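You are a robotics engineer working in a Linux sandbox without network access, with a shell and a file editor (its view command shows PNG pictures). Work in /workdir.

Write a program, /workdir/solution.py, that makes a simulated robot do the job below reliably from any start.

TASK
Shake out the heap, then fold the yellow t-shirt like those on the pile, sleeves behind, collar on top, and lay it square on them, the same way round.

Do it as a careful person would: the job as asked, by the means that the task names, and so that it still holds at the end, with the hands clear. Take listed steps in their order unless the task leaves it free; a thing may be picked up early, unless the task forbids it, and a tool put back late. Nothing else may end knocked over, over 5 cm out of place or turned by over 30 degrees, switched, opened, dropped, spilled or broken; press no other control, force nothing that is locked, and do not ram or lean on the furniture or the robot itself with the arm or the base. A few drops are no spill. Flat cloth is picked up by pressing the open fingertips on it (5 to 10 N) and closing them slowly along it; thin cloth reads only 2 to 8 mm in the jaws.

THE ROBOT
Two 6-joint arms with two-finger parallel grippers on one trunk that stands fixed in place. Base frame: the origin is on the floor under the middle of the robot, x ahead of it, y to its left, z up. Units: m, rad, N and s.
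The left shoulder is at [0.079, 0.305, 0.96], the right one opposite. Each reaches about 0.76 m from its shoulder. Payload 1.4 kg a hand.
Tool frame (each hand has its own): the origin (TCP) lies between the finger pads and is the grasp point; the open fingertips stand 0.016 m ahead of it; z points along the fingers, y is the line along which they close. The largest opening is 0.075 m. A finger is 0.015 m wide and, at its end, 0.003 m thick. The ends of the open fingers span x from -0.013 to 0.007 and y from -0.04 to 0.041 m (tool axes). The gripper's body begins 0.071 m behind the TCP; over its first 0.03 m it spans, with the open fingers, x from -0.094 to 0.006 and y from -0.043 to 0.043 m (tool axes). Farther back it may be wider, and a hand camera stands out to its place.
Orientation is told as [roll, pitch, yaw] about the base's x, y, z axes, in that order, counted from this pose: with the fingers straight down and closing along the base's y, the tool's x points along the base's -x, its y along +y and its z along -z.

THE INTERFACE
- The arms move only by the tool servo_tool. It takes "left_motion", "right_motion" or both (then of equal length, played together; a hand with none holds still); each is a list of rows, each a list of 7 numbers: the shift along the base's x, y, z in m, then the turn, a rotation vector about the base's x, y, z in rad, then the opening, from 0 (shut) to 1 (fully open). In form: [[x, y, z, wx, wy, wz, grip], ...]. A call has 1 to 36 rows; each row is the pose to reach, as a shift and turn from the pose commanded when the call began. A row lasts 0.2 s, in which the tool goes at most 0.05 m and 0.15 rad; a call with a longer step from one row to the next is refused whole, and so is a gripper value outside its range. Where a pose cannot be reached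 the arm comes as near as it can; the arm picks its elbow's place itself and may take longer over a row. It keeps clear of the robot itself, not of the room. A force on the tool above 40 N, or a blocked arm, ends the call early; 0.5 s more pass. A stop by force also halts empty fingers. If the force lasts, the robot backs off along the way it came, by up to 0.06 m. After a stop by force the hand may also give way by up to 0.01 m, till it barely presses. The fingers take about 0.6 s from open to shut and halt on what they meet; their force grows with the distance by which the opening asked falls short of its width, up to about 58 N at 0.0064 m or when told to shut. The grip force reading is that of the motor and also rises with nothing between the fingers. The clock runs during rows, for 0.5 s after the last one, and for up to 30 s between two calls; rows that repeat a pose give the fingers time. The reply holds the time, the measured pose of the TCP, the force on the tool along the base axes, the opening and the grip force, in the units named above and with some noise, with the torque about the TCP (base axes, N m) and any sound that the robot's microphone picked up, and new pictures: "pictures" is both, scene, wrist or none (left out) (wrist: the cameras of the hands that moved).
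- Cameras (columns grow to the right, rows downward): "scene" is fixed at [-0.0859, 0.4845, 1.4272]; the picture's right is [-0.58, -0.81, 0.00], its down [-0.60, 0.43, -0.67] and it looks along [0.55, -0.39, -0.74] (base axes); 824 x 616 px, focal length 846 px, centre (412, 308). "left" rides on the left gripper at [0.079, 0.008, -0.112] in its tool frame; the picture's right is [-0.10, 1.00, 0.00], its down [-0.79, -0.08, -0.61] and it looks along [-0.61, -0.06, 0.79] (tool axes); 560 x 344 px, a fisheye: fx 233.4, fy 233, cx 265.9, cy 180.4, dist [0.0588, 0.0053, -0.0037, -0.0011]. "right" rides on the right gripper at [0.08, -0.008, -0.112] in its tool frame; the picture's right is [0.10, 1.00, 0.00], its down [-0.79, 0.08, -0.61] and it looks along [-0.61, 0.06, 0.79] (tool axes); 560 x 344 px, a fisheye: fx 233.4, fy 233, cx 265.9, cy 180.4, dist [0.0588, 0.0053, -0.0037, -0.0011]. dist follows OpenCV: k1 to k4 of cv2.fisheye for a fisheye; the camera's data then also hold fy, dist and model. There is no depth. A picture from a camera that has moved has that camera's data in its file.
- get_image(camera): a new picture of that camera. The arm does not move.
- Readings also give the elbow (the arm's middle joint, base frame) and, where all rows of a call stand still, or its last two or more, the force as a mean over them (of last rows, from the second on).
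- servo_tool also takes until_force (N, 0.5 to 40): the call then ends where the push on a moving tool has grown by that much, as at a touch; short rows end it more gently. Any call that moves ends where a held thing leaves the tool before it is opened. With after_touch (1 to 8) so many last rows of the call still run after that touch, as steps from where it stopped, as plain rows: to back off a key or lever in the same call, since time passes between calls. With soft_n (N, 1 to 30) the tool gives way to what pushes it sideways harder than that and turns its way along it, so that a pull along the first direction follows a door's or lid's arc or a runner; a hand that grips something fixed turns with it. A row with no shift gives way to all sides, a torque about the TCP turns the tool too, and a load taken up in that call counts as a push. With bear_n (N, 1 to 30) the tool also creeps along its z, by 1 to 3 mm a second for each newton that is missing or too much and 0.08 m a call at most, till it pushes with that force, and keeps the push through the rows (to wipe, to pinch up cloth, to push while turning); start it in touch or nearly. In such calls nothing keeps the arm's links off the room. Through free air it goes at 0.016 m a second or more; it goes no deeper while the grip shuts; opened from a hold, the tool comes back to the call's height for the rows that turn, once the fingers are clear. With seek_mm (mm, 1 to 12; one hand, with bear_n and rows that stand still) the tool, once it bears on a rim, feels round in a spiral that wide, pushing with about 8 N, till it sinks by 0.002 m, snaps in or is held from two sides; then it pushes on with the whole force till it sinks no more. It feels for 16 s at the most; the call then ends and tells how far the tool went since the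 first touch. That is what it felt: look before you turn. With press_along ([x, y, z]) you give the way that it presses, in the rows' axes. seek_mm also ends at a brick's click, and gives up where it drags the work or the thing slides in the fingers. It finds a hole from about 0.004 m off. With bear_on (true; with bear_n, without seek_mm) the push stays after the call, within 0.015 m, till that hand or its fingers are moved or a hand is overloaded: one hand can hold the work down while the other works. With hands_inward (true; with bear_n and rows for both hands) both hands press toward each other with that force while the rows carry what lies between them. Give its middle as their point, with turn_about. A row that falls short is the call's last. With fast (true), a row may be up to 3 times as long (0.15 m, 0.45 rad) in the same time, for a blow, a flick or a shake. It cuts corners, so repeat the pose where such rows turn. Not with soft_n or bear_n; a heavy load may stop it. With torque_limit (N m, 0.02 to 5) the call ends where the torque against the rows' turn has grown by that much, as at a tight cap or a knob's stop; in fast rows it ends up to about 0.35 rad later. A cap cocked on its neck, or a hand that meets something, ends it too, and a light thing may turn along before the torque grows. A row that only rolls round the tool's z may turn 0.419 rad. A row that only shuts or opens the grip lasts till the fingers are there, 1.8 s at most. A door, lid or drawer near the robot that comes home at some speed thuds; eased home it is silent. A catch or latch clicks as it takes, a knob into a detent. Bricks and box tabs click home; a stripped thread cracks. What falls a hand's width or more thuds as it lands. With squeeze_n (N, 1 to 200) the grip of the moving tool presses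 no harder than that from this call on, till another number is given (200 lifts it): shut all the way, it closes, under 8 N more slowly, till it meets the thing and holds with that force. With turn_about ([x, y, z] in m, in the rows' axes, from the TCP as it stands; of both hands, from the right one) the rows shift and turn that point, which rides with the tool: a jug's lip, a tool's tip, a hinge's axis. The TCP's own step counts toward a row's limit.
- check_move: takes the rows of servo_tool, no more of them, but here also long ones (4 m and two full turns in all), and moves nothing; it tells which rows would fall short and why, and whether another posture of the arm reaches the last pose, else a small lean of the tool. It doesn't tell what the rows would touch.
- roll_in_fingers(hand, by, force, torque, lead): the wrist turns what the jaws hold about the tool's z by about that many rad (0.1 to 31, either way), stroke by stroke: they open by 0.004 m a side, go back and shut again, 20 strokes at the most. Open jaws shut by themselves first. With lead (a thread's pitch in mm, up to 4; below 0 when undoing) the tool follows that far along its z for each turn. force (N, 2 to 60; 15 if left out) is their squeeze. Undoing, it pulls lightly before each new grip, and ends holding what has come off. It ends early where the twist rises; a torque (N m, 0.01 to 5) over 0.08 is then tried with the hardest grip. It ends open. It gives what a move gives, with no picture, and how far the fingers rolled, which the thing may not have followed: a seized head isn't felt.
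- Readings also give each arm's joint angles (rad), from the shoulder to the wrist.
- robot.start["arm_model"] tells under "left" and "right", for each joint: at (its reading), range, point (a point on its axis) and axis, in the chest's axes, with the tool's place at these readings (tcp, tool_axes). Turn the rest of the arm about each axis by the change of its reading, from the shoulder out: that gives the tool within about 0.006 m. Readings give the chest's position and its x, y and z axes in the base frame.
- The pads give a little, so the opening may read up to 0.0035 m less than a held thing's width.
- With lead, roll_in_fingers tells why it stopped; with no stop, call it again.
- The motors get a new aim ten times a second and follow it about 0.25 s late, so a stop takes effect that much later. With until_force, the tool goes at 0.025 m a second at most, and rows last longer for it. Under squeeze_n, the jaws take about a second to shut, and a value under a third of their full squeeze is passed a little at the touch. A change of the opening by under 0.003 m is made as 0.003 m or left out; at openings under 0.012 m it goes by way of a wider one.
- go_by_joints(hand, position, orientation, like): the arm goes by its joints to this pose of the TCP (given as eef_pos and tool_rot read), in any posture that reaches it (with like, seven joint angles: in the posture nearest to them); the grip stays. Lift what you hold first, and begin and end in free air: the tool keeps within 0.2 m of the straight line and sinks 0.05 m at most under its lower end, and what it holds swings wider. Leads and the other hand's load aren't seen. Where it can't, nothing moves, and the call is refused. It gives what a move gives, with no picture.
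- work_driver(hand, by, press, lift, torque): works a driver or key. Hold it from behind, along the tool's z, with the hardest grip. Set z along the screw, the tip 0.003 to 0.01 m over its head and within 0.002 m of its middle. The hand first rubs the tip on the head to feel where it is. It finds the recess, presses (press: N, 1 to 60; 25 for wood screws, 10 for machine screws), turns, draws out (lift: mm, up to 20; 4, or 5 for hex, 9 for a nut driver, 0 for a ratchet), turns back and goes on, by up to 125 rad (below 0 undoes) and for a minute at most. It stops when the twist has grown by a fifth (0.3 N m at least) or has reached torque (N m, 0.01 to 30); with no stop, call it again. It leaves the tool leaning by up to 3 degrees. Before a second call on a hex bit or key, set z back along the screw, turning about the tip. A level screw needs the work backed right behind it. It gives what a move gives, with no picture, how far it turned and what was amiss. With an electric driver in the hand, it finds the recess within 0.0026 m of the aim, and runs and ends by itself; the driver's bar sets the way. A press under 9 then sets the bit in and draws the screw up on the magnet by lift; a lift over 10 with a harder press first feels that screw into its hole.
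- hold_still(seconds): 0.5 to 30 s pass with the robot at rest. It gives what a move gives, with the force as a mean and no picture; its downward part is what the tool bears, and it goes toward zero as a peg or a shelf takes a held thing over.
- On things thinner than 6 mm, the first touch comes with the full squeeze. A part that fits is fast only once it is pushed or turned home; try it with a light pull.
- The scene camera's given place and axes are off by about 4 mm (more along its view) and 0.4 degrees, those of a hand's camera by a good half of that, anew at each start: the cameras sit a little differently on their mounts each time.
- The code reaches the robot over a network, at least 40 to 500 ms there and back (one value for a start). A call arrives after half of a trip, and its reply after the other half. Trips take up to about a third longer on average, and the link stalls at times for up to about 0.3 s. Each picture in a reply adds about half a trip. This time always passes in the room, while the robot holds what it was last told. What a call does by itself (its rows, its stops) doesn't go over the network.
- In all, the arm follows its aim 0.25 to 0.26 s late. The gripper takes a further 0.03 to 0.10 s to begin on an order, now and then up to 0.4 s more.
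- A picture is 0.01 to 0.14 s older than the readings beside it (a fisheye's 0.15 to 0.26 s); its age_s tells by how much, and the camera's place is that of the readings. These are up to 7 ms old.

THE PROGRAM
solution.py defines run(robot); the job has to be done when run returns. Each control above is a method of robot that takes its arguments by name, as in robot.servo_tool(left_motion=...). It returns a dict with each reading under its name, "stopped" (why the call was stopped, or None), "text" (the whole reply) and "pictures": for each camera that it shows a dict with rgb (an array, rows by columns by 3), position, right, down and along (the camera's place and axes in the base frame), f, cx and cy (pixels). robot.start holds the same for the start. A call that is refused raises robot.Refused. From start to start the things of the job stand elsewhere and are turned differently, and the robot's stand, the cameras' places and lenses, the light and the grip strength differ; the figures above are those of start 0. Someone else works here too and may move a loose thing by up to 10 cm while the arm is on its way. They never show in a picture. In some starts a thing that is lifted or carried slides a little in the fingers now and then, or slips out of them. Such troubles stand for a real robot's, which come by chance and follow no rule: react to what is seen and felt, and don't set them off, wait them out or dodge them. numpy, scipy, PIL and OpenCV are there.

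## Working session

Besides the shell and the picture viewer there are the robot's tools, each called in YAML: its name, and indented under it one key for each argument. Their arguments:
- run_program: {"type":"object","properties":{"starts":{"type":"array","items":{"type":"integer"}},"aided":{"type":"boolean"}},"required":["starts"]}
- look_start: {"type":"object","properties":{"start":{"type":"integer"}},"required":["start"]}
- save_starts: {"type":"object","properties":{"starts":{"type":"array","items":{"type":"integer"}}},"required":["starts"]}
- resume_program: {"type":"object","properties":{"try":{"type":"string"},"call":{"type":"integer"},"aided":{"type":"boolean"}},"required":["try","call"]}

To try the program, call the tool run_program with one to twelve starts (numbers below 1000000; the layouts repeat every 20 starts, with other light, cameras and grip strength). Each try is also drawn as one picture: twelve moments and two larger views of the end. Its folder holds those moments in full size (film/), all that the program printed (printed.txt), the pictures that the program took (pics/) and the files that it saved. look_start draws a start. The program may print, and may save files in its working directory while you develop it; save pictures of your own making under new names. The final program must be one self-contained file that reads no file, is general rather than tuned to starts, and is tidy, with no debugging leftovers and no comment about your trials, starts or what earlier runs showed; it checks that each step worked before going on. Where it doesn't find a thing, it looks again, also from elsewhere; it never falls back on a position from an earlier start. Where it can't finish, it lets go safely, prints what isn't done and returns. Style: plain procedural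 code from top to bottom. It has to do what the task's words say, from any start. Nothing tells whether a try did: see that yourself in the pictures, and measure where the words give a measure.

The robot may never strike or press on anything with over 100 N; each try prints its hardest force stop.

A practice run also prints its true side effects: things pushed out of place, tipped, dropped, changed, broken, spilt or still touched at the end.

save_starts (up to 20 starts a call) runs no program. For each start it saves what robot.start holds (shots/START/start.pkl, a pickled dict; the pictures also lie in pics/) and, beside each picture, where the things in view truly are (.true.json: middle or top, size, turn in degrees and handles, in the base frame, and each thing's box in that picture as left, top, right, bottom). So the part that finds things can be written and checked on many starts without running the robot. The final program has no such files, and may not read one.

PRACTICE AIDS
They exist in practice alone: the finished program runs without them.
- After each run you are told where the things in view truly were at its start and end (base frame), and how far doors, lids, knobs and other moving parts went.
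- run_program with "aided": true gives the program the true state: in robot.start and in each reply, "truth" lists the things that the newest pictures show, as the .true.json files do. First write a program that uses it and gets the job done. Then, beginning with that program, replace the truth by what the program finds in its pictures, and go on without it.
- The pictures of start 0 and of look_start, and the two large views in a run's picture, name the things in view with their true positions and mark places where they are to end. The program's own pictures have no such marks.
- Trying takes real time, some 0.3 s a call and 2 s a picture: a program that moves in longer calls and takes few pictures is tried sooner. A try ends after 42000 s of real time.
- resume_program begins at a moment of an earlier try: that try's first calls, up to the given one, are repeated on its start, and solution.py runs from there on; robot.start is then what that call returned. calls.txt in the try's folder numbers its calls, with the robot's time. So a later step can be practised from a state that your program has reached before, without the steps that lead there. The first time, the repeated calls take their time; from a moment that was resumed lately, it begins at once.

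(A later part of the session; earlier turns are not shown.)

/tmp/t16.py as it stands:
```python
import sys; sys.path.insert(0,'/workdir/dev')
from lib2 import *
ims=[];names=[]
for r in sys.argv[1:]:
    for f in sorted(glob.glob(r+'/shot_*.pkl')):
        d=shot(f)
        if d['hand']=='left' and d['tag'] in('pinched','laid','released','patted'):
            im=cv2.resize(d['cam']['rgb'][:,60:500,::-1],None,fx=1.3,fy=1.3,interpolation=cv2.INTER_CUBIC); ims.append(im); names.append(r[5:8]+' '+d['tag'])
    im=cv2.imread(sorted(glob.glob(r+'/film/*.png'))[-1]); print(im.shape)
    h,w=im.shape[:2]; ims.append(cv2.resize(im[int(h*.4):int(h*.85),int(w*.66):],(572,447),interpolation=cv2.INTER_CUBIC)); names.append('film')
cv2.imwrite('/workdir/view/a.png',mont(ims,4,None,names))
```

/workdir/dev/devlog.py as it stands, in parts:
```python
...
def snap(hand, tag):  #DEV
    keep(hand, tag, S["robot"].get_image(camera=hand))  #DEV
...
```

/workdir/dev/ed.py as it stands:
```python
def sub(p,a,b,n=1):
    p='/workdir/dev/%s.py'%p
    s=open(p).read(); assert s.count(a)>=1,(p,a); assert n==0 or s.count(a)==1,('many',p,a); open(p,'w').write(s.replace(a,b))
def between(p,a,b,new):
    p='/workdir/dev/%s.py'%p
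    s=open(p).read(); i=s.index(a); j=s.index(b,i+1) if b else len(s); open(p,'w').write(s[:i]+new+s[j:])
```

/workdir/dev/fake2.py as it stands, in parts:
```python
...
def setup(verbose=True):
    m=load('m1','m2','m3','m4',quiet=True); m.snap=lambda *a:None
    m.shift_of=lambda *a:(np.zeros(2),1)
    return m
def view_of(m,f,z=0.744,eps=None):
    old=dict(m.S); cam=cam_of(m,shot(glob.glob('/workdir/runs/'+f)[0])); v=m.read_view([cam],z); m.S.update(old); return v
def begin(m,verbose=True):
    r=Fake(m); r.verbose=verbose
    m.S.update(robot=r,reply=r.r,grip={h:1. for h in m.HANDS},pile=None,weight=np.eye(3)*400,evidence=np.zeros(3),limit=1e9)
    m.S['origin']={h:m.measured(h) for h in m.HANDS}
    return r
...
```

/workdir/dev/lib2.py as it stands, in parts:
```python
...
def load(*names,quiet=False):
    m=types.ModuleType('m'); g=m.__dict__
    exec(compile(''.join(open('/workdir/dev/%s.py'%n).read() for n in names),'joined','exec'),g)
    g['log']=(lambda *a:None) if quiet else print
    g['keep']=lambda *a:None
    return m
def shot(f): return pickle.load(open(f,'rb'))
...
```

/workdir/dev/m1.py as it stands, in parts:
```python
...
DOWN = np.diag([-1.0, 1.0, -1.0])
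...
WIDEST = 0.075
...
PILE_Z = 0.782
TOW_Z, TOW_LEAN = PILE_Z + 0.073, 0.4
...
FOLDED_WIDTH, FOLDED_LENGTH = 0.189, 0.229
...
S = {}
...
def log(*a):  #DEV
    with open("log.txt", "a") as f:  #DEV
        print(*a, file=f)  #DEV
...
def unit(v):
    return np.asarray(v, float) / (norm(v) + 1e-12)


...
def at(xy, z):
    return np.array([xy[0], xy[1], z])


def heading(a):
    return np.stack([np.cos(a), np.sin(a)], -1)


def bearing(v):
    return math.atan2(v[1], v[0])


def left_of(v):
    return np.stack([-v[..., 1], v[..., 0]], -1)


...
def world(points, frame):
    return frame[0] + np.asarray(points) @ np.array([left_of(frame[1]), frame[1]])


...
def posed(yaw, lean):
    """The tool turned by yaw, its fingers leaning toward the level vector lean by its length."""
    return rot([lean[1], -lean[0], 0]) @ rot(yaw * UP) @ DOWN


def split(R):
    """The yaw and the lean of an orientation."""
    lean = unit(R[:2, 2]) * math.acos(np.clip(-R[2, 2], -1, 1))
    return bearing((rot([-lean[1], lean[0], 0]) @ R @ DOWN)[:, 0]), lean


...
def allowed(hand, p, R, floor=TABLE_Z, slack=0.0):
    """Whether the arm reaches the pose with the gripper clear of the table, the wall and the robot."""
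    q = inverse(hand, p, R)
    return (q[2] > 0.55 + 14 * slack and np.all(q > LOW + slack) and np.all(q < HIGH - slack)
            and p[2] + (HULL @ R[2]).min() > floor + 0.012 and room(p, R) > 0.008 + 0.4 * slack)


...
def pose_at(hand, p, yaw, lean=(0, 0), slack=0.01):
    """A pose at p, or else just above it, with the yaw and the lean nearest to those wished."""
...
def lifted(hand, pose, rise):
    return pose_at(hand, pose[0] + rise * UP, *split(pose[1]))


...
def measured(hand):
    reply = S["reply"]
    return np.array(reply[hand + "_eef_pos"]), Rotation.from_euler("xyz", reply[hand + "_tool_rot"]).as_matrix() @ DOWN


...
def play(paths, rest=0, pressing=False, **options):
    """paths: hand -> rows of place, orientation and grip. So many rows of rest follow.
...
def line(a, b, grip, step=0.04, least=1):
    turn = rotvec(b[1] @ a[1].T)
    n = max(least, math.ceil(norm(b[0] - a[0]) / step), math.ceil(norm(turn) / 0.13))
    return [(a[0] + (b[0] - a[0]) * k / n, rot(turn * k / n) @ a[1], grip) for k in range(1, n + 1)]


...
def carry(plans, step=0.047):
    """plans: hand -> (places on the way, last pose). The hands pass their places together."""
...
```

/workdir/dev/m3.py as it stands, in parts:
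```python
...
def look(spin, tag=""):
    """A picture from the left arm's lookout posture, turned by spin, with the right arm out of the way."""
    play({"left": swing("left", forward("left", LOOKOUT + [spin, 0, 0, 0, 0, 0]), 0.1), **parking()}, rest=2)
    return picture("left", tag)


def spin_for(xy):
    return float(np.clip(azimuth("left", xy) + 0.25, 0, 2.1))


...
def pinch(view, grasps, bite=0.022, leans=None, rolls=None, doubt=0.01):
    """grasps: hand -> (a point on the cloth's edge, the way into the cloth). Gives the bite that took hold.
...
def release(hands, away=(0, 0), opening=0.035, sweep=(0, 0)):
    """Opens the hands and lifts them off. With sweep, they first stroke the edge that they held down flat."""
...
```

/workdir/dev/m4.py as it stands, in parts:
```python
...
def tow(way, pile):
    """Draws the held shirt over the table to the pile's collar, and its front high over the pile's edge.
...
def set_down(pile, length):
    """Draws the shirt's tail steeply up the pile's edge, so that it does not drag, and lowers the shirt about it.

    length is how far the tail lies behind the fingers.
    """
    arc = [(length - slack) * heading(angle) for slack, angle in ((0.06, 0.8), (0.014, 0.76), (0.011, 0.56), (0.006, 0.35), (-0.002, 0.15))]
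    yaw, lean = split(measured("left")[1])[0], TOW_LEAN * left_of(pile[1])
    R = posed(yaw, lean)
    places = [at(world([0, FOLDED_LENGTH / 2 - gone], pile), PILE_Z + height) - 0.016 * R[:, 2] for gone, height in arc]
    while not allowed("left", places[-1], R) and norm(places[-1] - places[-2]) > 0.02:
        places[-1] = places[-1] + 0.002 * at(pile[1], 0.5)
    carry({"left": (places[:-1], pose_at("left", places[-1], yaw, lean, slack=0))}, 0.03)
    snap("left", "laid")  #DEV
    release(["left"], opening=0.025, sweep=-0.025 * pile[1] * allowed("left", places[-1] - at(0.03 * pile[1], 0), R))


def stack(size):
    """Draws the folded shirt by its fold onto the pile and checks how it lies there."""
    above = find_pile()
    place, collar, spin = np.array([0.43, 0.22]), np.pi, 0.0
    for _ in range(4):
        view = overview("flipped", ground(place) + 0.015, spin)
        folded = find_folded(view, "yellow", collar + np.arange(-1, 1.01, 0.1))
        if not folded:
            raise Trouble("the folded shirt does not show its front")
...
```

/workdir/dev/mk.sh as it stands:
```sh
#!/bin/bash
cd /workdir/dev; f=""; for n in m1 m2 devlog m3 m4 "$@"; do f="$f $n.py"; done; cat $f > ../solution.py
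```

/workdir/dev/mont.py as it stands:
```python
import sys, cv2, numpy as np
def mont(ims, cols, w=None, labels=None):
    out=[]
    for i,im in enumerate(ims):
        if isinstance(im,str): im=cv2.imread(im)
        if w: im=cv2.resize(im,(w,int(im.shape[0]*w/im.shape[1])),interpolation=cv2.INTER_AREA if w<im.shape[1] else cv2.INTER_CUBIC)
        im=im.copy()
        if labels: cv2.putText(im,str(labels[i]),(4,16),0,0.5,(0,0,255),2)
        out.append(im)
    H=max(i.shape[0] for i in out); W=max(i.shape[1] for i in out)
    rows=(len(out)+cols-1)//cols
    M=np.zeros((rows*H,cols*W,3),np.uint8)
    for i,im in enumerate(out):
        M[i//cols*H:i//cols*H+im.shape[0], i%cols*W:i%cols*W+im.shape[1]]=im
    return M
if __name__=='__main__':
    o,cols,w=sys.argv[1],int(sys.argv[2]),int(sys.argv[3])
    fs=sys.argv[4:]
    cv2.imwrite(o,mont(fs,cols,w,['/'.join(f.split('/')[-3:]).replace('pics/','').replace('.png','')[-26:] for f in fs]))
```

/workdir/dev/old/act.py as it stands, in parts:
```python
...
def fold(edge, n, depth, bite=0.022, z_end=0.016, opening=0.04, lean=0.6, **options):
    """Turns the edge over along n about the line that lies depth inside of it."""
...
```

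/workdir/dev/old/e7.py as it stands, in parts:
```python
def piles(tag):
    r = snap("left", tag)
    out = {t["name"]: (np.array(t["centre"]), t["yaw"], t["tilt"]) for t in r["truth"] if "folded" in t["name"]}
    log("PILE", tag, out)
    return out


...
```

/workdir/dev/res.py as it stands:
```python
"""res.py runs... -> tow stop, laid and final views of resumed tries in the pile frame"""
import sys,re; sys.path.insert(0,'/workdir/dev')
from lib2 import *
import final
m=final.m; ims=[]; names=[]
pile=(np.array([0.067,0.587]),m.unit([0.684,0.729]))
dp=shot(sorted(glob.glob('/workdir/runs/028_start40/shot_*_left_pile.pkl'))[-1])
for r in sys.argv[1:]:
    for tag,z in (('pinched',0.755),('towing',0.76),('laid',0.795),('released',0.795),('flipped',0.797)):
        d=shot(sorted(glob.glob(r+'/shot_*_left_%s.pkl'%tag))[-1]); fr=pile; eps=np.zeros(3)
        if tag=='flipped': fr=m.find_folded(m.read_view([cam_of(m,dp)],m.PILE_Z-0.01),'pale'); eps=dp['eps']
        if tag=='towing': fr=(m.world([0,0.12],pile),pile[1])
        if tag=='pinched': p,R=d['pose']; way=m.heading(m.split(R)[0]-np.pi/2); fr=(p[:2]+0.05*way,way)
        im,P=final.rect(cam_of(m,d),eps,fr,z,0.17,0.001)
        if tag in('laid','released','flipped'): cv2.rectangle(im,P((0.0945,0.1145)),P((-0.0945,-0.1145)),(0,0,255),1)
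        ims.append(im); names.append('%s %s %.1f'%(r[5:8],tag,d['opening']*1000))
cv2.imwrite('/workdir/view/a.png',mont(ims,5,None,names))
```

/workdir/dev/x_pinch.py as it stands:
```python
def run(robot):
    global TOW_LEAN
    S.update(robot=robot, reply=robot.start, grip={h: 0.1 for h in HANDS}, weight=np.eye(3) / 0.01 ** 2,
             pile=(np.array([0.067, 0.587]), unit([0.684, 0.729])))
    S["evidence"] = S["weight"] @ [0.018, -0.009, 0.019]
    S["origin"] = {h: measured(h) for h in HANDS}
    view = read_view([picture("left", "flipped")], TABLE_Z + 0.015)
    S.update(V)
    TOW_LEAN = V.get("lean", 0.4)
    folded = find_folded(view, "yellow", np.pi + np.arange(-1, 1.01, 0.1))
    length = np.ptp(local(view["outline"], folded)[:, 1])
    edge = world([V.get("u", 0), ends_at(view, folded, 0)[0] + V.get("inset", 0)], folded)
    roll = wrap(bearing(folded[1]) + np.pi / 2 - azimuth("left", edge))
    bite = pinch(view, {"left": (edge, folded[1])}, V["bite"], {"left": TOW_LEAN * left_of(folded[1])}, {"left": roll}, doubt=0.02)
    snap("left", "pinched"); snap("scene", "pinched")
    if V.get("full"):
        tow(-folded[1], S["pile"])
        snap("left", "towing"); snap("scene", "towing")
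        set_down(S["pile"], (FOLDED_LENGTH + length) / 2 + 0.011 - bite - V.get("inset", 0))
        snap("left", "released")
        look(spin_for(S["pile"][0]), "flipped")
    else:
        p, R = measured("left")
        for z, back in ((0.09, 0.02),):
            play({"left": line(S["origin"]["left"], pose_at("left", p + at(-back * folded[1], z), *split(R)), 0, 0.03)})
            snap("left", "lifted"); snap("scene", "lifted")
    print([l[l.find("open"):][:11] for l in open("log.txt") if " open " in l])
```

View /workdir/view/a.png

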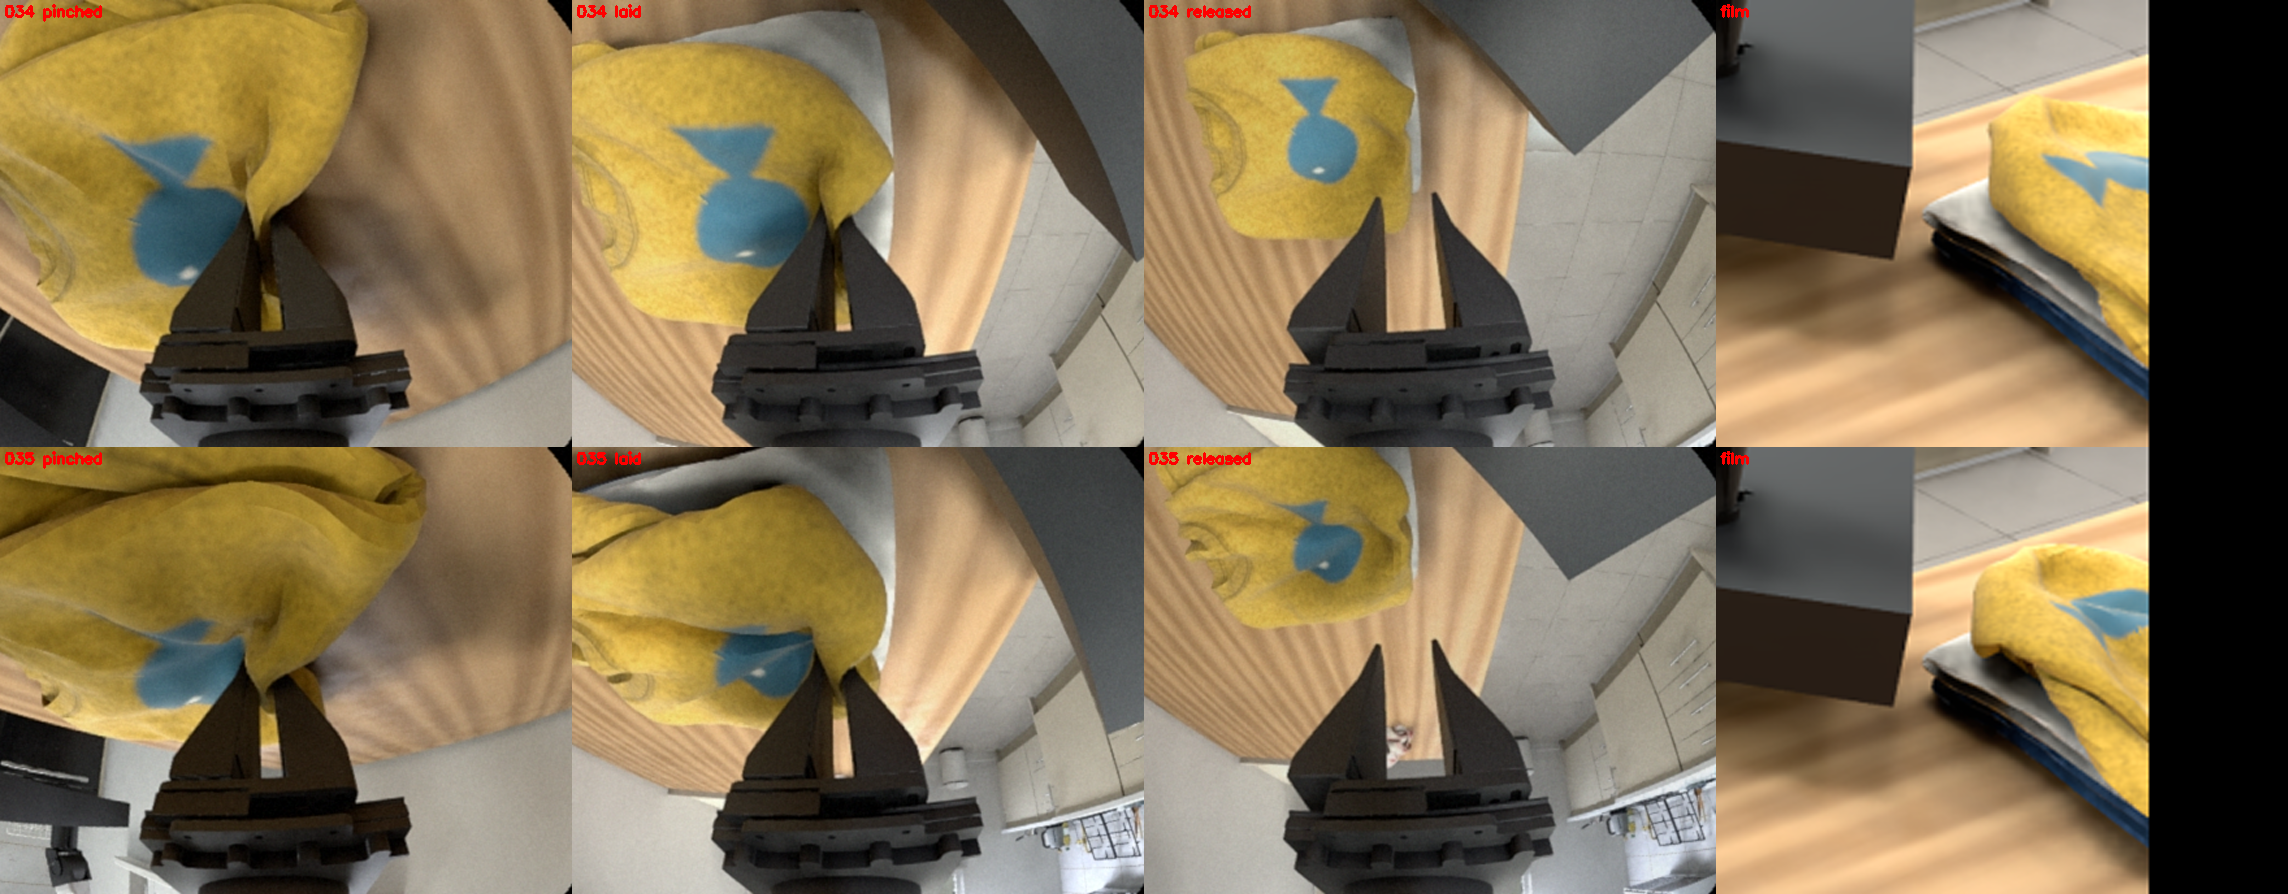

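```bash
cd /workdir/dev; python3 - <<'EOF'
from ed import *
between('m4','    arc = [(length - slack)','def stack','''    arc = [(length - slack) * heading(angle) for slack, angle in ((0.06, 0.8), (0.014, 0.76), (0.011, 0.56), (0.006, 0.35), (-0.002, S.get("last", 0.12)))]
    tips = [at(world([0, FOLDED_LENGTH / 2 - gone], pile), PILE_Z + height) for gone, height in arc]
    R0 = measured("left")[1]
    for rise, back in itertools.product(np.arange(0, 0.05, 0.003), np.array([1, 0.7, 0.4, 0]) * S.get("back", 0.5)):
        R = posed(split(R0)[0], world([TOW_LEAN, back], (0, pile[1])))
        end = tips[-1] + rise * at(0.5 * pile[1], 1) - 0.016 * R[:, 2]
        if allowed("left", end, R):
            break
    log("SET DOWN", rise, back)  #DEV
    via = [tip - 0.016 * unit(R0[:, 2] + (R - R0)[:, 2] * (k + 1) / len(tips)) for k, tip in enumerate(tips[:-1])]
    carry({"left": (via, (end, R))}, 0.03)
    snap("left", "laid")  #DEV
    release(["left"], opening=0.025, sweep=-0.025 * pile[1] * allowed("left", end - at(0.03 * pile[1], 0), R))


def pat(pile, spots, opening):
    """Presses the shirt flat at the spots of the pile's frame, the open fingers side by side along its fold."""
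    rows, pose = [], S["origin"]["left"]
    for spot in spots:
        low = pose_at("left", at(world(spot, pile), PILE_Z + 0.026), bearing(pile[1]))
        high = lifted("left", low, 0.06)
        rows += line(pose, high, opening / WIDEST) + line(high, low, opening / WIDEST, 0.015) + line(low, high, opening / WIDEST, 0.03)
        pose = high
    play({"left": rows})


''')
sub('x_pinch','''        look(spin_for(S["pile"][0]), "flipped")
''','''        pat(S["pile"], [(0, -0.095)], 0.06)
        snap("left", "patted")
        pat(S["pile"], [(-0.045, -0.095), (0.045, -0.095)], 0.06)
        snap("left", "patted")
        look(spin_for(S["pile"][0]), "flipped")
''')
EOF
./mk.sh x_pinch v
cat > /tmp/t17.py <<'EOF'
import sys; sys.path.insert(0,'/workdir/dev')
from fake2 import *
m=setup(); r=begin(m,False); m.log=lambda *a:print(*a) if a[0]=='SET DOWN' else None
v3=view_of(m,'014_start10/shot_*flipped.pkl',0.755)
P=pickle.load(open('/tmp/piles.pkl','rb'))
for k,t in P.items():
  for off in ((0,0),(0.008,-0.012)):
    pile=(np.array(t['centre'][:2])+off,m.heading(np.radians(t['yaw']+90))); m.S['pile']=pile; m.look(0); print('==',k,off,end=' ')
    way=m.heading(-0.33)
    m.pinch(v3,{'left':(np.array([0.51,0.16]),-way)},0.052,{'left':-0.4*m.left_of(way)},rolls={'left':-1.5})
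    m.tow(way,pile); m.set_down(pile,0.186); m.pat(pile,[(0,-0.095),(-0.045, -0.095), (0.045, -0.095)],0.06)
EOF
python3 /tmp/t17.py
```

```text
== 0 (0, 0) SET DOWN 0.0 0.5
  t=36.1 n=36 l [-0.02   0.545  0.856] y0.8 l[0. 0.] near 0.362 ['ROOM left -0.002', 'ROOM left -0.007']
== 0 (0.008, -0.012) SET DOWN 0.0 0.35
  t=74.9 n=36 l [-0.012  0.533  0.844] y0.8 l[0. 0.] near 0.377 ['ROOM left -0.002', 'ROOM left 0.002']
== 1 (0, 0) SET DOWN 0.0 0.5
== 1 (0.008, -0.012) SET DOWN 0.0 0.5
== 2 (0, 0) SET DOWN 0.0 0.5
== 2 (0.008, -0.012) SET DOWN 0.0 0.2
== 3 (0, 0) SET DOWN 0.0 0.5
== 3 (0.008, -0.012) SET DOWN 0.0 0.5
== 4 (0, 0) SET DOWN 0.0 0.35
== 4 (0.008, -0.012) SET DOWN 0.0 0.35
== 5 (0, 0) SET DOWN 0.0 0.5
== 5 (0.008, -0.012) SET DOWN 0.0 0.5
== 6 (0, 0) SET DOWN 0.0 0.5
== 6 (0.008, -0.012) SET DOWN 0.0 0.5
== 7 (0, 0) SET DOWN 0.0 0.5
== 7 (0.008, -0.012) SET DOWN 0.0 0.5
== 8 (0, 0) SET DOWN 0.0 0.5
== 8 (0.008, -0.012) SET DOWN 0.0 0.5
== 10 (0, 0) SET DOWN 0.0 0.35
  t=741.9 n=36 l [-0.048  0.528  0.844] y0.9 l[0. 0.] near 0.405 ['ROOM left 0.003']
== 10 (0.008, -0.012) SET DOWN 0.0 0.2
  t=780.5 n=36 l [-0.026  0.505  0.877] y0.9 l[0.  0.1] near 0.326 ['ROOM left -0.005', 'ROOM left -0.003']
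== 11 (0, 0) SET DOWN 0.0 0.5
  t=820.3 n=36 l [-0.003  0.565  0.844] y0.8 l[0. 0.] near 0.380 ['ROOM left 0.003']
== 11 (0.008, -0.012) SET DOWN 0.0 0.5
  t=858.9 n=36 l [0.005 0.553 0.856] y0.8 l[0. 0.] near 0.376 ['ROOM left 0.002', 'ROOM left 0.001']
== 12 (0, 0) SET DOWN 0.0 0.5
== 12 (0.008, -0.012) SET DOWN 0.0 0.5
== 13 (0, 0) SET DOWN 0.0 0.5
== 13 (0.008, -0.012) SET DOWN 0.0 0.5
== 14 (0, 0) SET DOWN 0.0 0.5
== 14 (0.008, -0.012) SET DOWN 0.0 0.5
== 15 (0, 0) SET DOWN 0.0 0.5
== 15 (0.008, -0.012) SET DOWN 0.0 0.5
== 16 (0, 0) SET DOWN 0.0 0.5
  t=1214.3 n=36 l [-0.03   0.547  0.856] y0.9 l[0. 0.] near 0.376 ['ROOM left -0.001', 'ROOM left 0.000']
== 16 (0.008, -0.012) SET DOWN 0.0 0.5
  t=1253.3 n=36 l [-0.022  0.535  0.856] y0.9 l[0. 0.] near 0.352 ['ROOM left -0.011', 'ROOM left -0.014']
== 17 (0, 0) SET DOWN 0.0 0.0
  t=1292.9 n=36 l [0.012 0.476 0.891] y1.2 l[0.2 0.2] near 0.394 ['ROOM left 0.004']
== 17 (0.008, -0.012) SET DOWN 0.006 0.0
== 18 (0, 0) SET DOWN 0.0 0.5
== 18 (0.008, -0.012) SET DOWN 0.0 0.5
== 19 (0, 0) SET DOWN 0.0 0.5
== 19 (0.008, -0.012) SET DOWN 0.0 0.5
```

```bash
cd /workdir/dev; python3 - <<'EOF'
from ed import *
sub('m4','PILE_Z + 0.026), bearing(pile[1]))','PILE_Z + 0.026), bearing(pile[1]) + np.pi / 2)')
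sub('x_pinch','], 0.06)','], 0.025)',0)
sub('x_pinch','(-0.045, -0.095), (0.045, -0.095)','(-0.055, -0.095), (0.055, -0.095)')
EOF
./mk.sh x_pinch v; sed -i 's/(-0.045, -0.095), (0.045, -0.095)\],0.06/(-0.055, -0.095), (0.055, -0.095)],0.025/' /tmp/t17.py; python3 /tmp/t17.py | grep -B1 "t="
```

```text
(no output)
```

resume_program:
  try: "028_start40"
  call: 129
  aided: true

```text
start 40: the program ran to its end; ended at 334 s after 21 calls; force stops 0; side effects: none; picture: runs/036_start40/film.png
truly, at the start (base frame, m): yellow t-shirt middle [0.317, 0.342, 0.767], its own corners (two of the hem, then the upper outer ends) [[0.336, 0.289, 0.742], [0.386, 0.355, 0.742], [0.398, 0.397, 0.741], [0.277, 0.26, 0.741]], the middle of its top edge [0.285, 0.442, 0.749], 20% lying open; folded white t-shirt middle [0.078, 0.584, 0.771], turned -43.0 degrees; folded blue t-shirt middle [0.082, 0.595, 0.75], turned -46.0 degrees
truly, at the end (base frame, m): yellow t-shirt middle [0.071, 0.577, 0.797], its own corners (two of the hem, then the upper outer ends) [[0.114, 0.685, 0.792], [0.199, 0.567, 0.767], [0.124, 0.566, 0.787], [0.089, 0.612, 0.794]], the middle of its top edge [0.157, 0.635, 0.797], 26% lying open
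['open 0.0704', 'open 0.0704', 'open 0.0041', 'open 0.0039', 'open 0.0039', 'open 0.0039', 'open 0.0248', 'open 0.0248', 'open 0.0248', 'open 0.0076', 'open 0.0069']
```

```bash
cd /workdir; cat runs/036_start40/log.txt | grep -v "folded" | cut -c1-230; python3 dev/res.py runs/035_start40 runs/036_start40; cp view/a.png view/b.png;  python3 /tmp/t16.py runs/036_start40
```

```text
SNAP 1 flipped left [[0.358, 0.153, 0.754], [0.396, 0.309, 0.742], [0.416, 0.263, 0.749], [0.414, 0.195, 0.745]] [0.34, 0.211, 0.742] 0.31 0.774
FOLDED yellow (array([0.44 , 0.216]), array([-0.993, -0.117])) score 0.80 print [-0.004 -0.025] 0.003012
PINCH left (array([0.551, 0.229]), array([-0.993, -0.117])) (-1.4341478447826996, array([-0.035, -0.428])) r 0.480 opening 0.070
  t=303.4 (6s) left to [0.535 0.229 0.817] y-1.4 [-0.  -0.4] err [-0.003 -0.001  0.002] [-0.001 -0.003  0.009] F [0.6, -0.7, 1.5] open 0.0704   
shift left [-0.004 -0.004] agree 0.99
eps [ 0.018 -0.008  0.019]
  t=305.3 (12s) left to [0.531 0.225 0.754] y-1.4 [-0.  -0.4] err [0.    0.    0.002] [-0.001  0.001  0.001] F [-5.8, -0.5, 6.0] open 0.0704   
  t=307.4 (30s) left to [0.496 0.221 0.754] y-1.4 [-0.  -0.4] err [ 0.009 -0.001  0.003] [-0.015 -0.033 -0.008] F [3.4, 1.6, 5.3] open 0.0041   
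SNAP 3 pinched left [[0.362, 0.155, 0.755], [0.4, 0.308, 0.742], [0.42, 0.262, 0.747], [0.419, 0.196, 0.745]] [0.346, 0.211, 0.743] 0.29 0.777
SNAP 4 pinched scene [[0.362, 0.155, 0.755], [0.4, 0.308, 0.742], [0.42, 0.262, 0.747], [0.419, 0.196, 0.745]] [0.346, 0.211, 0.743] 0.29 0.777
  t=315.5 (114s) left to [0.159 0.733 0.814] y2.0 [-0.2  0.4] err [ 0.002  0.    -0.001] [ 0.008 -0.003 -0.021] F [1.5, 4.3, -3.3] open 0.0039   
  t=317.3 (30s) left to [0.107 0.619 0.87 ] y2.4 [-0.3  0.3] err [ 0.002  0.001 -0.002] [ 0.    -0.003 -0.022] F [2.0, 5.2, -0.9] open 0.0039   
SNAP 5 towing left [[0.169, 0.753, 0.754], [0.235, 0.623, 0.742], [0.19, 0.652, 0.781], [0.154, 0.691, 0.78]] [0.221, 0.713, 0.762] 0.21 0.879
SNAP 6 towing scene [[0.169, 0.753, 0.754], [0.235, 0.623, 0.742], [0.19, 0.652, 0.781], [0.154, 0.691, 0.78]] [0.221, 0.713, 0.762] 0.21 0.879
SET DOWN 0.0 0.5
  t=319.5 (37s) left to [0.016 0.524 0.818] y2.4 [0.1 0.6] err [0.003 0.004 0.014] [-0.031  0.016  0.03 ] F [-1.0, 1.3, 5.5] open 0.0039  ["row 7 (row 7: the arm would meet the robot's body; short by 0.015 m and 0.035 rad)"] 
SNAP 7 laid left [[0.114, 0.684, 0.793], [0.201, 0.572, 0.771], [0.123, 0.568, 0.787], [0.089, 0.612, 0.794]] [0.157, 0.636, 0.803] 0.25 0.84
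  t=321.9 (25s) left to [0.018 0.5   0.951] y2.4 [-0.1  0.6] err [-0.001 -0.    -0.   ] [0.    0.004 0.001] F [0.8, 0.5, -3.5] open 0.0248   
SNAP 8 released left [[0.114, 0.685, 0.791], [0.201, 0.571, 0.771], [0.123, 0.568, 0.787], [0.089, 0.612, 0.794]] [0.157, 0.637, 0.801] 0.26 0.838
  t=325.2 (20s) left to [0.002 0.518 0.868] y2.4 [0. 0.] err [ 0.002 -0.001  0.001] [ 0.005 -0.009 -0.007] F [0.1, 0.5, -3.2] open 0.0248   
SNAP 9 patted left [[0.114, 0.685, 0.791], [0.201, 0.571, 0.771], [0.123, 0.568, 0.787], [0.089, 0.612, 0.794]] [0.157, 0.637, 0.801] 0.26 0.83
  t=330.1 (42s) left to [-0.038  0.555  0.868] y2.4 [0. 0.] err [-0.    -0.    -0.001] [ 0.001 -0.001 -0.   ] F [-0.3, 1.1, -4.4] open 0.0248   
SNAP 10 patted left [[0.114, 0.685, 0.792], [0.199, 0.567, 0.767], [0.124, 0.566, 0.787], [0.089, 0.612, 0.794]] [0.157, 0.635, 0.797] 0.26 0.825
  t=333.4 (5s) left to [0.076 0.66  1.251] y-2.8 [-0.   0.8] err [-0.004  0.001 -0.001] [-0.008  0.01   0.005] F [0.1, -3.0, -4.3] open 0.0076   
  t=333.4 (5s) right to [ 0.38 -0.23  0.98] y0.3 [0. 0.] err [-0.001 -0.001  0.001] [-0.002 -0.001 -0.003] F [-3.1, -0.1, -0.4] open 0.0069   
SNAP 11 flipped left [[0.114, 0.685, 0.792], [0.199, 0.567, 0.767], [0.124, 0.566, 0.787], [0.089, 0.612, 0.794]] [0.157, 0.635, 0.797] 0.26 0.825
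(400, 640, 3)
```

View /workdir/view/b.png

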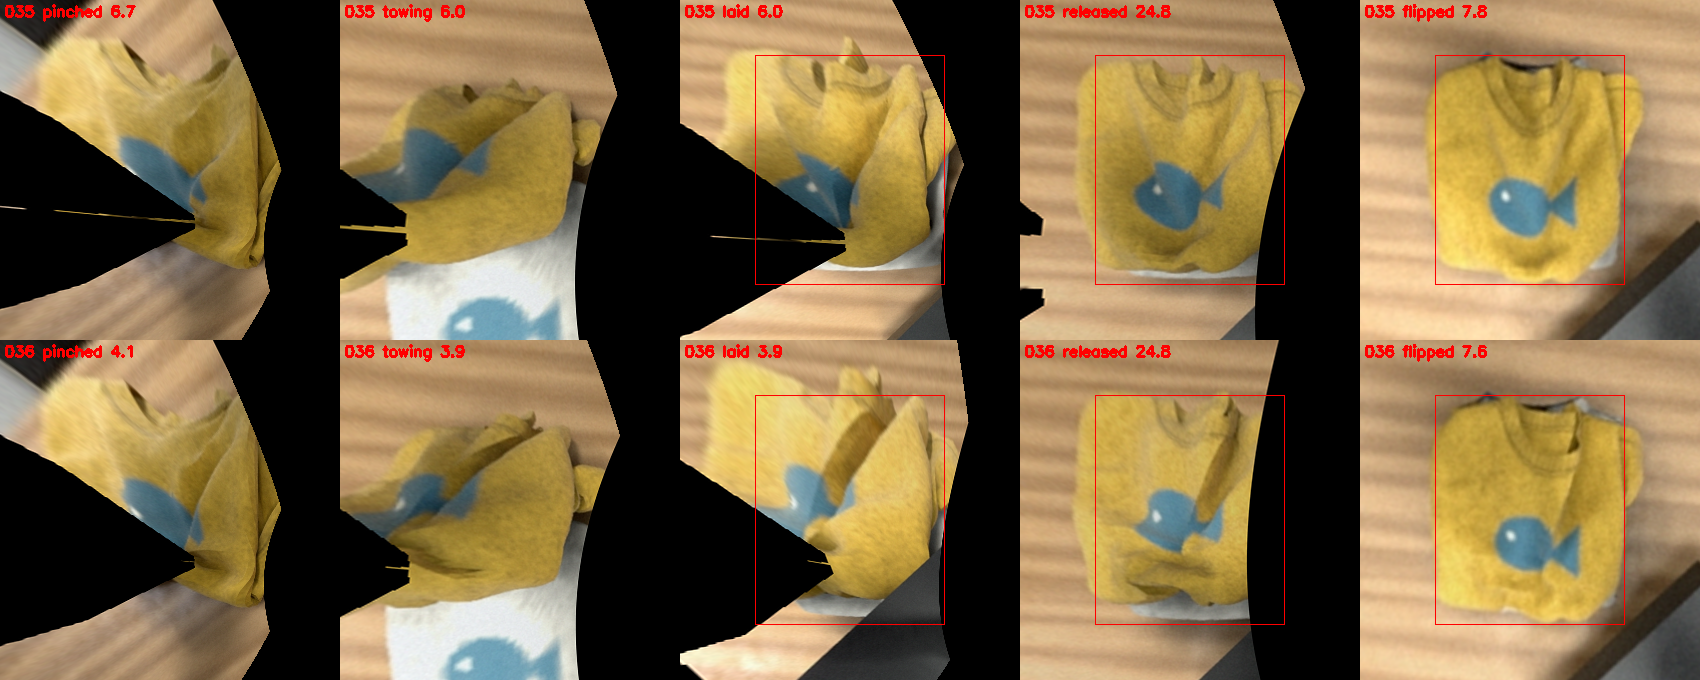

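View /workdir/view/a.png

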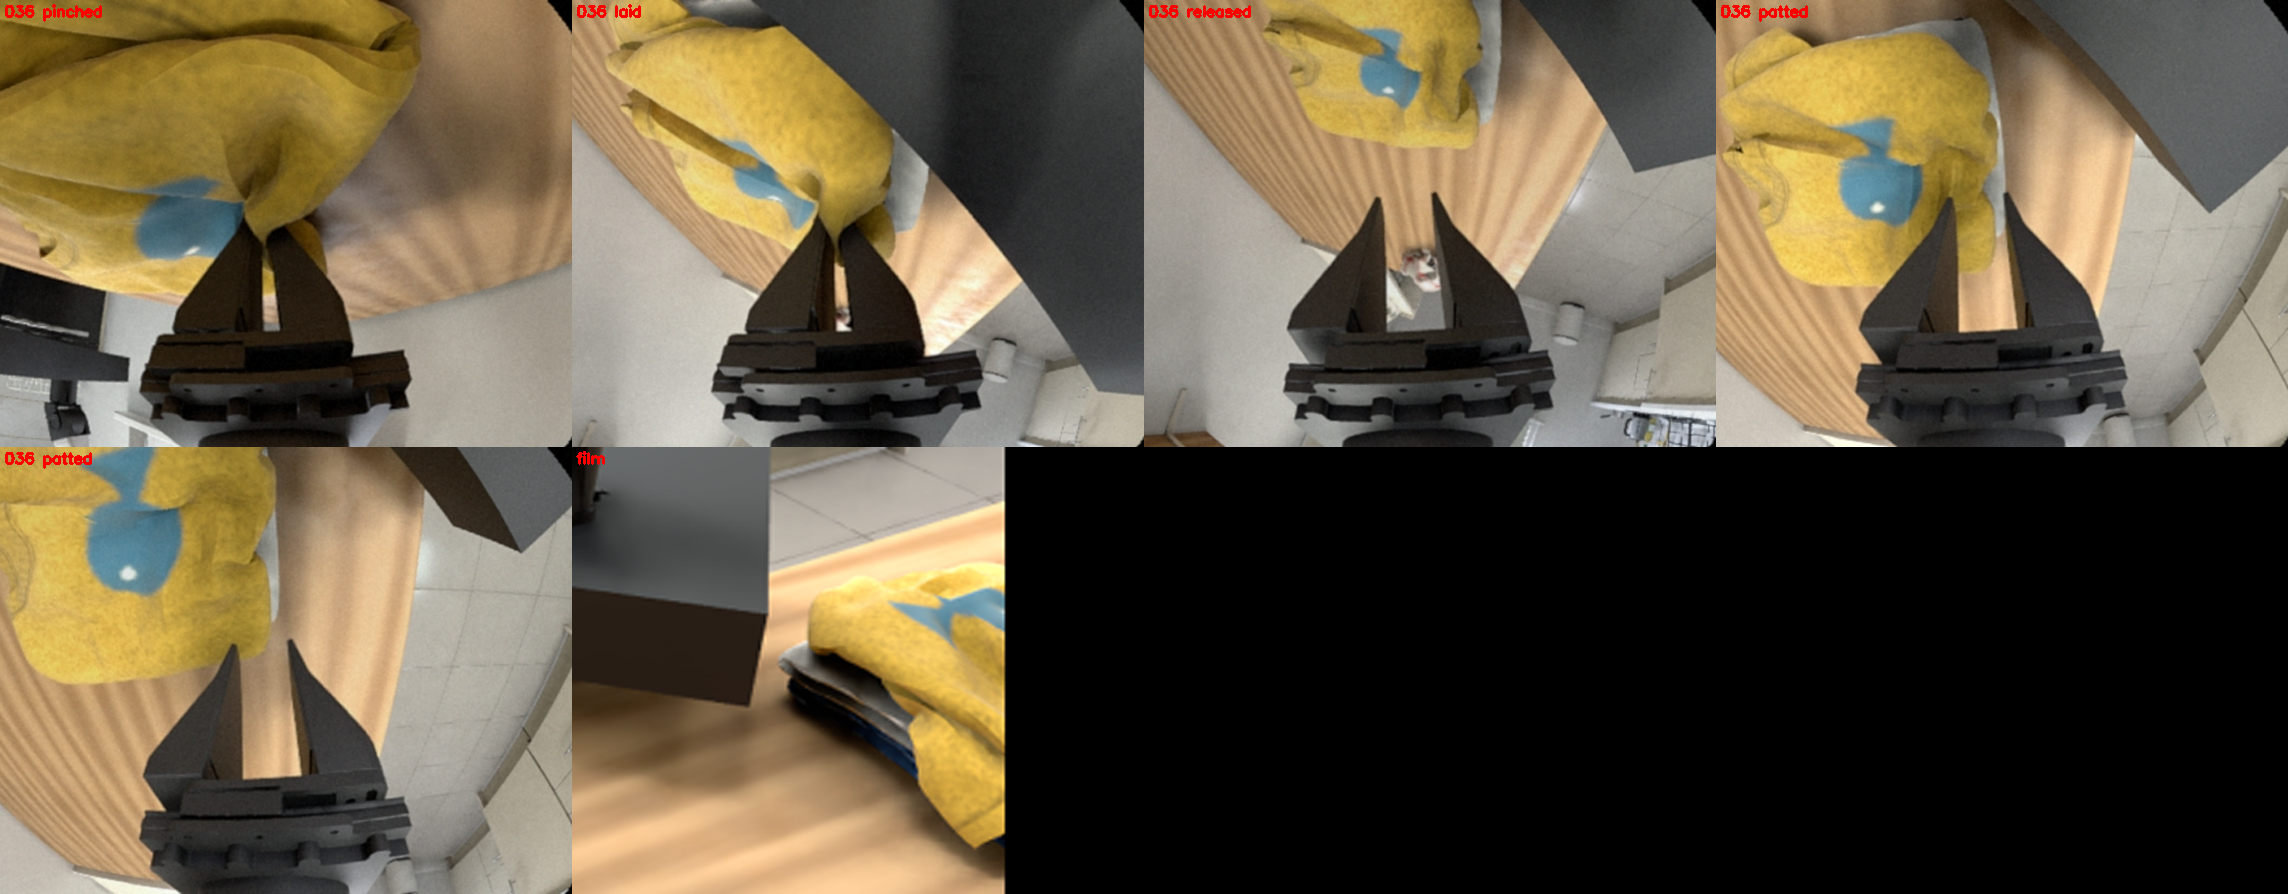

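```bash
cd /workdir; ls dev dev/old; for r in $(ls runs | cut -c1-3 | sort -u); do d=$(ls -d runs/${r}_* | head -1); echo $r $(ls -d runs/${r}_* | wc -l) $(ls $d | grep shot_ | sed 's/.*_//; s/.pkl//' | sort -u | tr '\n' ' '); done
```

```text
dev:
act2.py
base.py
big.py
brief.sh
devlog.py
ed.py
fake.py
fake2.py
final.py
geo.py
jaws.py
lib.py
lib2.py
m1.py
m2.py
m3.py
m4.py
mk.sh
mont.py
motion.py
near.py
old
onpile.py
pack.py
piles.pkl
pinches.py
raw.py
res.py
shapes.py
sides.py
sidev.py
sol019.py
stages.py
story.py
t_dry.py
tmp1.py
tops.py
tow.py
towv.py
truthpile.py
v.py
vision.py
x_pinch.py
x_ping.py
x_place.py
x_probe.py
x_tow.py
zoom.py

dev/old:
act.py
aid.py
cal0.pkl
cal1.pkl
cal12.pkl
cal15.pkl
cal17.pkl
cal3.pkl
cal7.pkl
cal9.pkl
e1.py
e10.py
e11.py
e2.py
e3.py
e4.py
e5.py
e6.py
e7.py
e8.py
e9.py
edges.py
edges2.py
edges3.py
edges4.py
m1.py
m2.py
m3.py
m4.py
m4_hang.py
v019
v021
v027
v028
v034
viewsearch.py
002 1
003 1
004 1
005 4
006 8
007 12 cal first hang heap hover shut strip
008 1 hang hover laid shut
009 1 begin corner0 corner1 down half hang hang2 hover laid over pile shut sleeve2 sleeve3
010 8 end moved start
011 1
012 1 begin corner half hover over shut sleeve
013 1 begin corner half hover over shut sleeve
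014 1 begin flipped hang hover pile shut towed
015 1 mid pile towed
016 12 None empty hang hover tip
017 3
018 2
019 12 None empty half hang hem hover over pair side tip
020 4
021 12 None empty failed hang hover more tip
022 1 final half hanging hover laid laying peeled pile pileclose released side
023 1 final flipped foot half hover pile pileclose released side towing
024 1 flipped half hover laid pile pileclose released side towing
025 1 final laid released towing
026 1 final flipped hover laid pinched released towing
027 12 None flipped half hang hem hover laid pair pile pileclose pinched released side tip towing
028 12 None change flipped half hang hem hover laid more pile pileclose pinched released side tip towing
029 1 ping
030 1 ping
031 1 closing flipped hover lifted pinched
032 1 closing flipped hover lifted pinched
033 1 closing flipped hover lifted pinched
034 1 flipped hover laid pinched released towing
035 1 flipped hover laid pinched released towing
036 1 flipped hover laid patted pinched released towing
```

```bash
cd /workdir; cat > /tmp/t18.py <<'EOF'
import sys; sys.path.insert(0,'/workdir/dev')
from lib2 import *
ims=[];names=[]
r=glob.glob('runs/022*')[0]
for f in sorted(glob.glob(r+'/shot_*.pkl')):
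    d=shot(f)
    if d['tag'] in('half','peeled','hanging','laying','laid','released','final'):
        im=cv2.resize(d['cam']['rgb'][:,:,::-1],(560,380),interpolation=cv2.INTER_AREA); ims.append(im); names.append(d['hand']+' '+d['tag'])
cv2.imwrite('/workdir/view/a.png',mont(ims,4,None,names))
EOF
python3 /tmp/t18.py; grep -n "def stack" -B45 dev/old/m4_hang.py | tail -80
```

```text
240-
241-def find_pile():
242-    """Finds the pile from above, then measures its place from close by. Gives the picture from above."""
243-    for spin in (1.7, 2.1, 1.3, 0.9, 1.7):
244-        cam = look(spin, "pile")
245-        pile = pile_in(cam)
246-        if pile and abs(spin - spin_for(pile[0])) > 0.3:
247-            cam = look(spin_for(pile[0]), "pile")
248-            pile = pile_in(cam)
249-        if not pile:
250-            continue
251-        hover = pose_at("left", at(pile[0] - 0.04 * pile[1], PILE_Z + 0.08), bearing(pile[1]) + np.pi / 2)
252-        play({"left": swing("left", hover, 0.1)}, rest=2)
253-        close = colours(from_above(picture("left", "pileclose"), PILE_Z - 0.008))
254-        score, S["pile"] = fit_folded((close["pale"] | close["blue"]) * 1.0 - close["wood"], [pile], 0.04)
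255-        log("PILE", pile, "close", S["pile"], score, "true", S.get("true pile"))  #DEV
256-        if score > 0.3:
257-            return cam
258-    raise Trouble("the pile is not to be seen")
259-
260-
261-def lay_on_pile(view, frame, length):
262-    """Lifts the folded shirt by the middle of its fold and lays it on the pile, collar first and front up."""
263-    log("MOVE place")  #DEV
264-    pile = S["pile"]
265-    hang = length + 0.018 - pinch(view, {"left": frame}, 0.03, rolls={"left": -1.8}, doubt=0.02)
266-    p, R = measured("left")
267-    yaw = split(R)[0] + bearing(-pile[1]) - bearing(frame[1])
268-    peel = [p + hang * at(along * frame[1], height) for along, height in ((0.1, 0.45), (0.35, 0.85), (0.5, 1.1), (0.5, 1.45))]
269-    carry({"left": (peel[:-1], pose_at("left", peel[-1], split(R)[0]))}, 0.03)
270-    snap("scene", "peeled")  #DEV
271-    collar = (pile[0] + length / 2 * pile[1], -pile[1])
272-    steps = hang * np.array([(-0.12, 1.25), (-0.12, 1.12), (0, 1), (0.3, 0.82), (0.6, 0.58), (0.85, 0.33), (1.02, 0.16)])
273-    places = [at(world([0, along], collar), PILE_Z + 0.016 + height) for along, height in steps]
274-    carry({"left": ([], pose_at("left", places[0], yaw))}, 0.03)
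275-    hold = S["robot"].hold_still(seconds=1)  #DEV
276-    snap("left", "hanging")  #DEV
277-    for a, b in ((1, 3), (3, 5)):  #DEV
278-        carry({"left": (places[a:b - 1], pose_at("left", places[b - 1], yaw))}, 0.02)  #DEV
279-        snap("left", "laying")  #DEV
280-    carry({"left": (places[5:-1], pose_at("left", places[-1], yaw, 0.3 * pile[1]))}, 0.02)
281-    snap("left", "laid")  #DEV
282-    release(["left"], -0.012 * pile[1], 0.04)
283-
284-
285:def stack(way):
```

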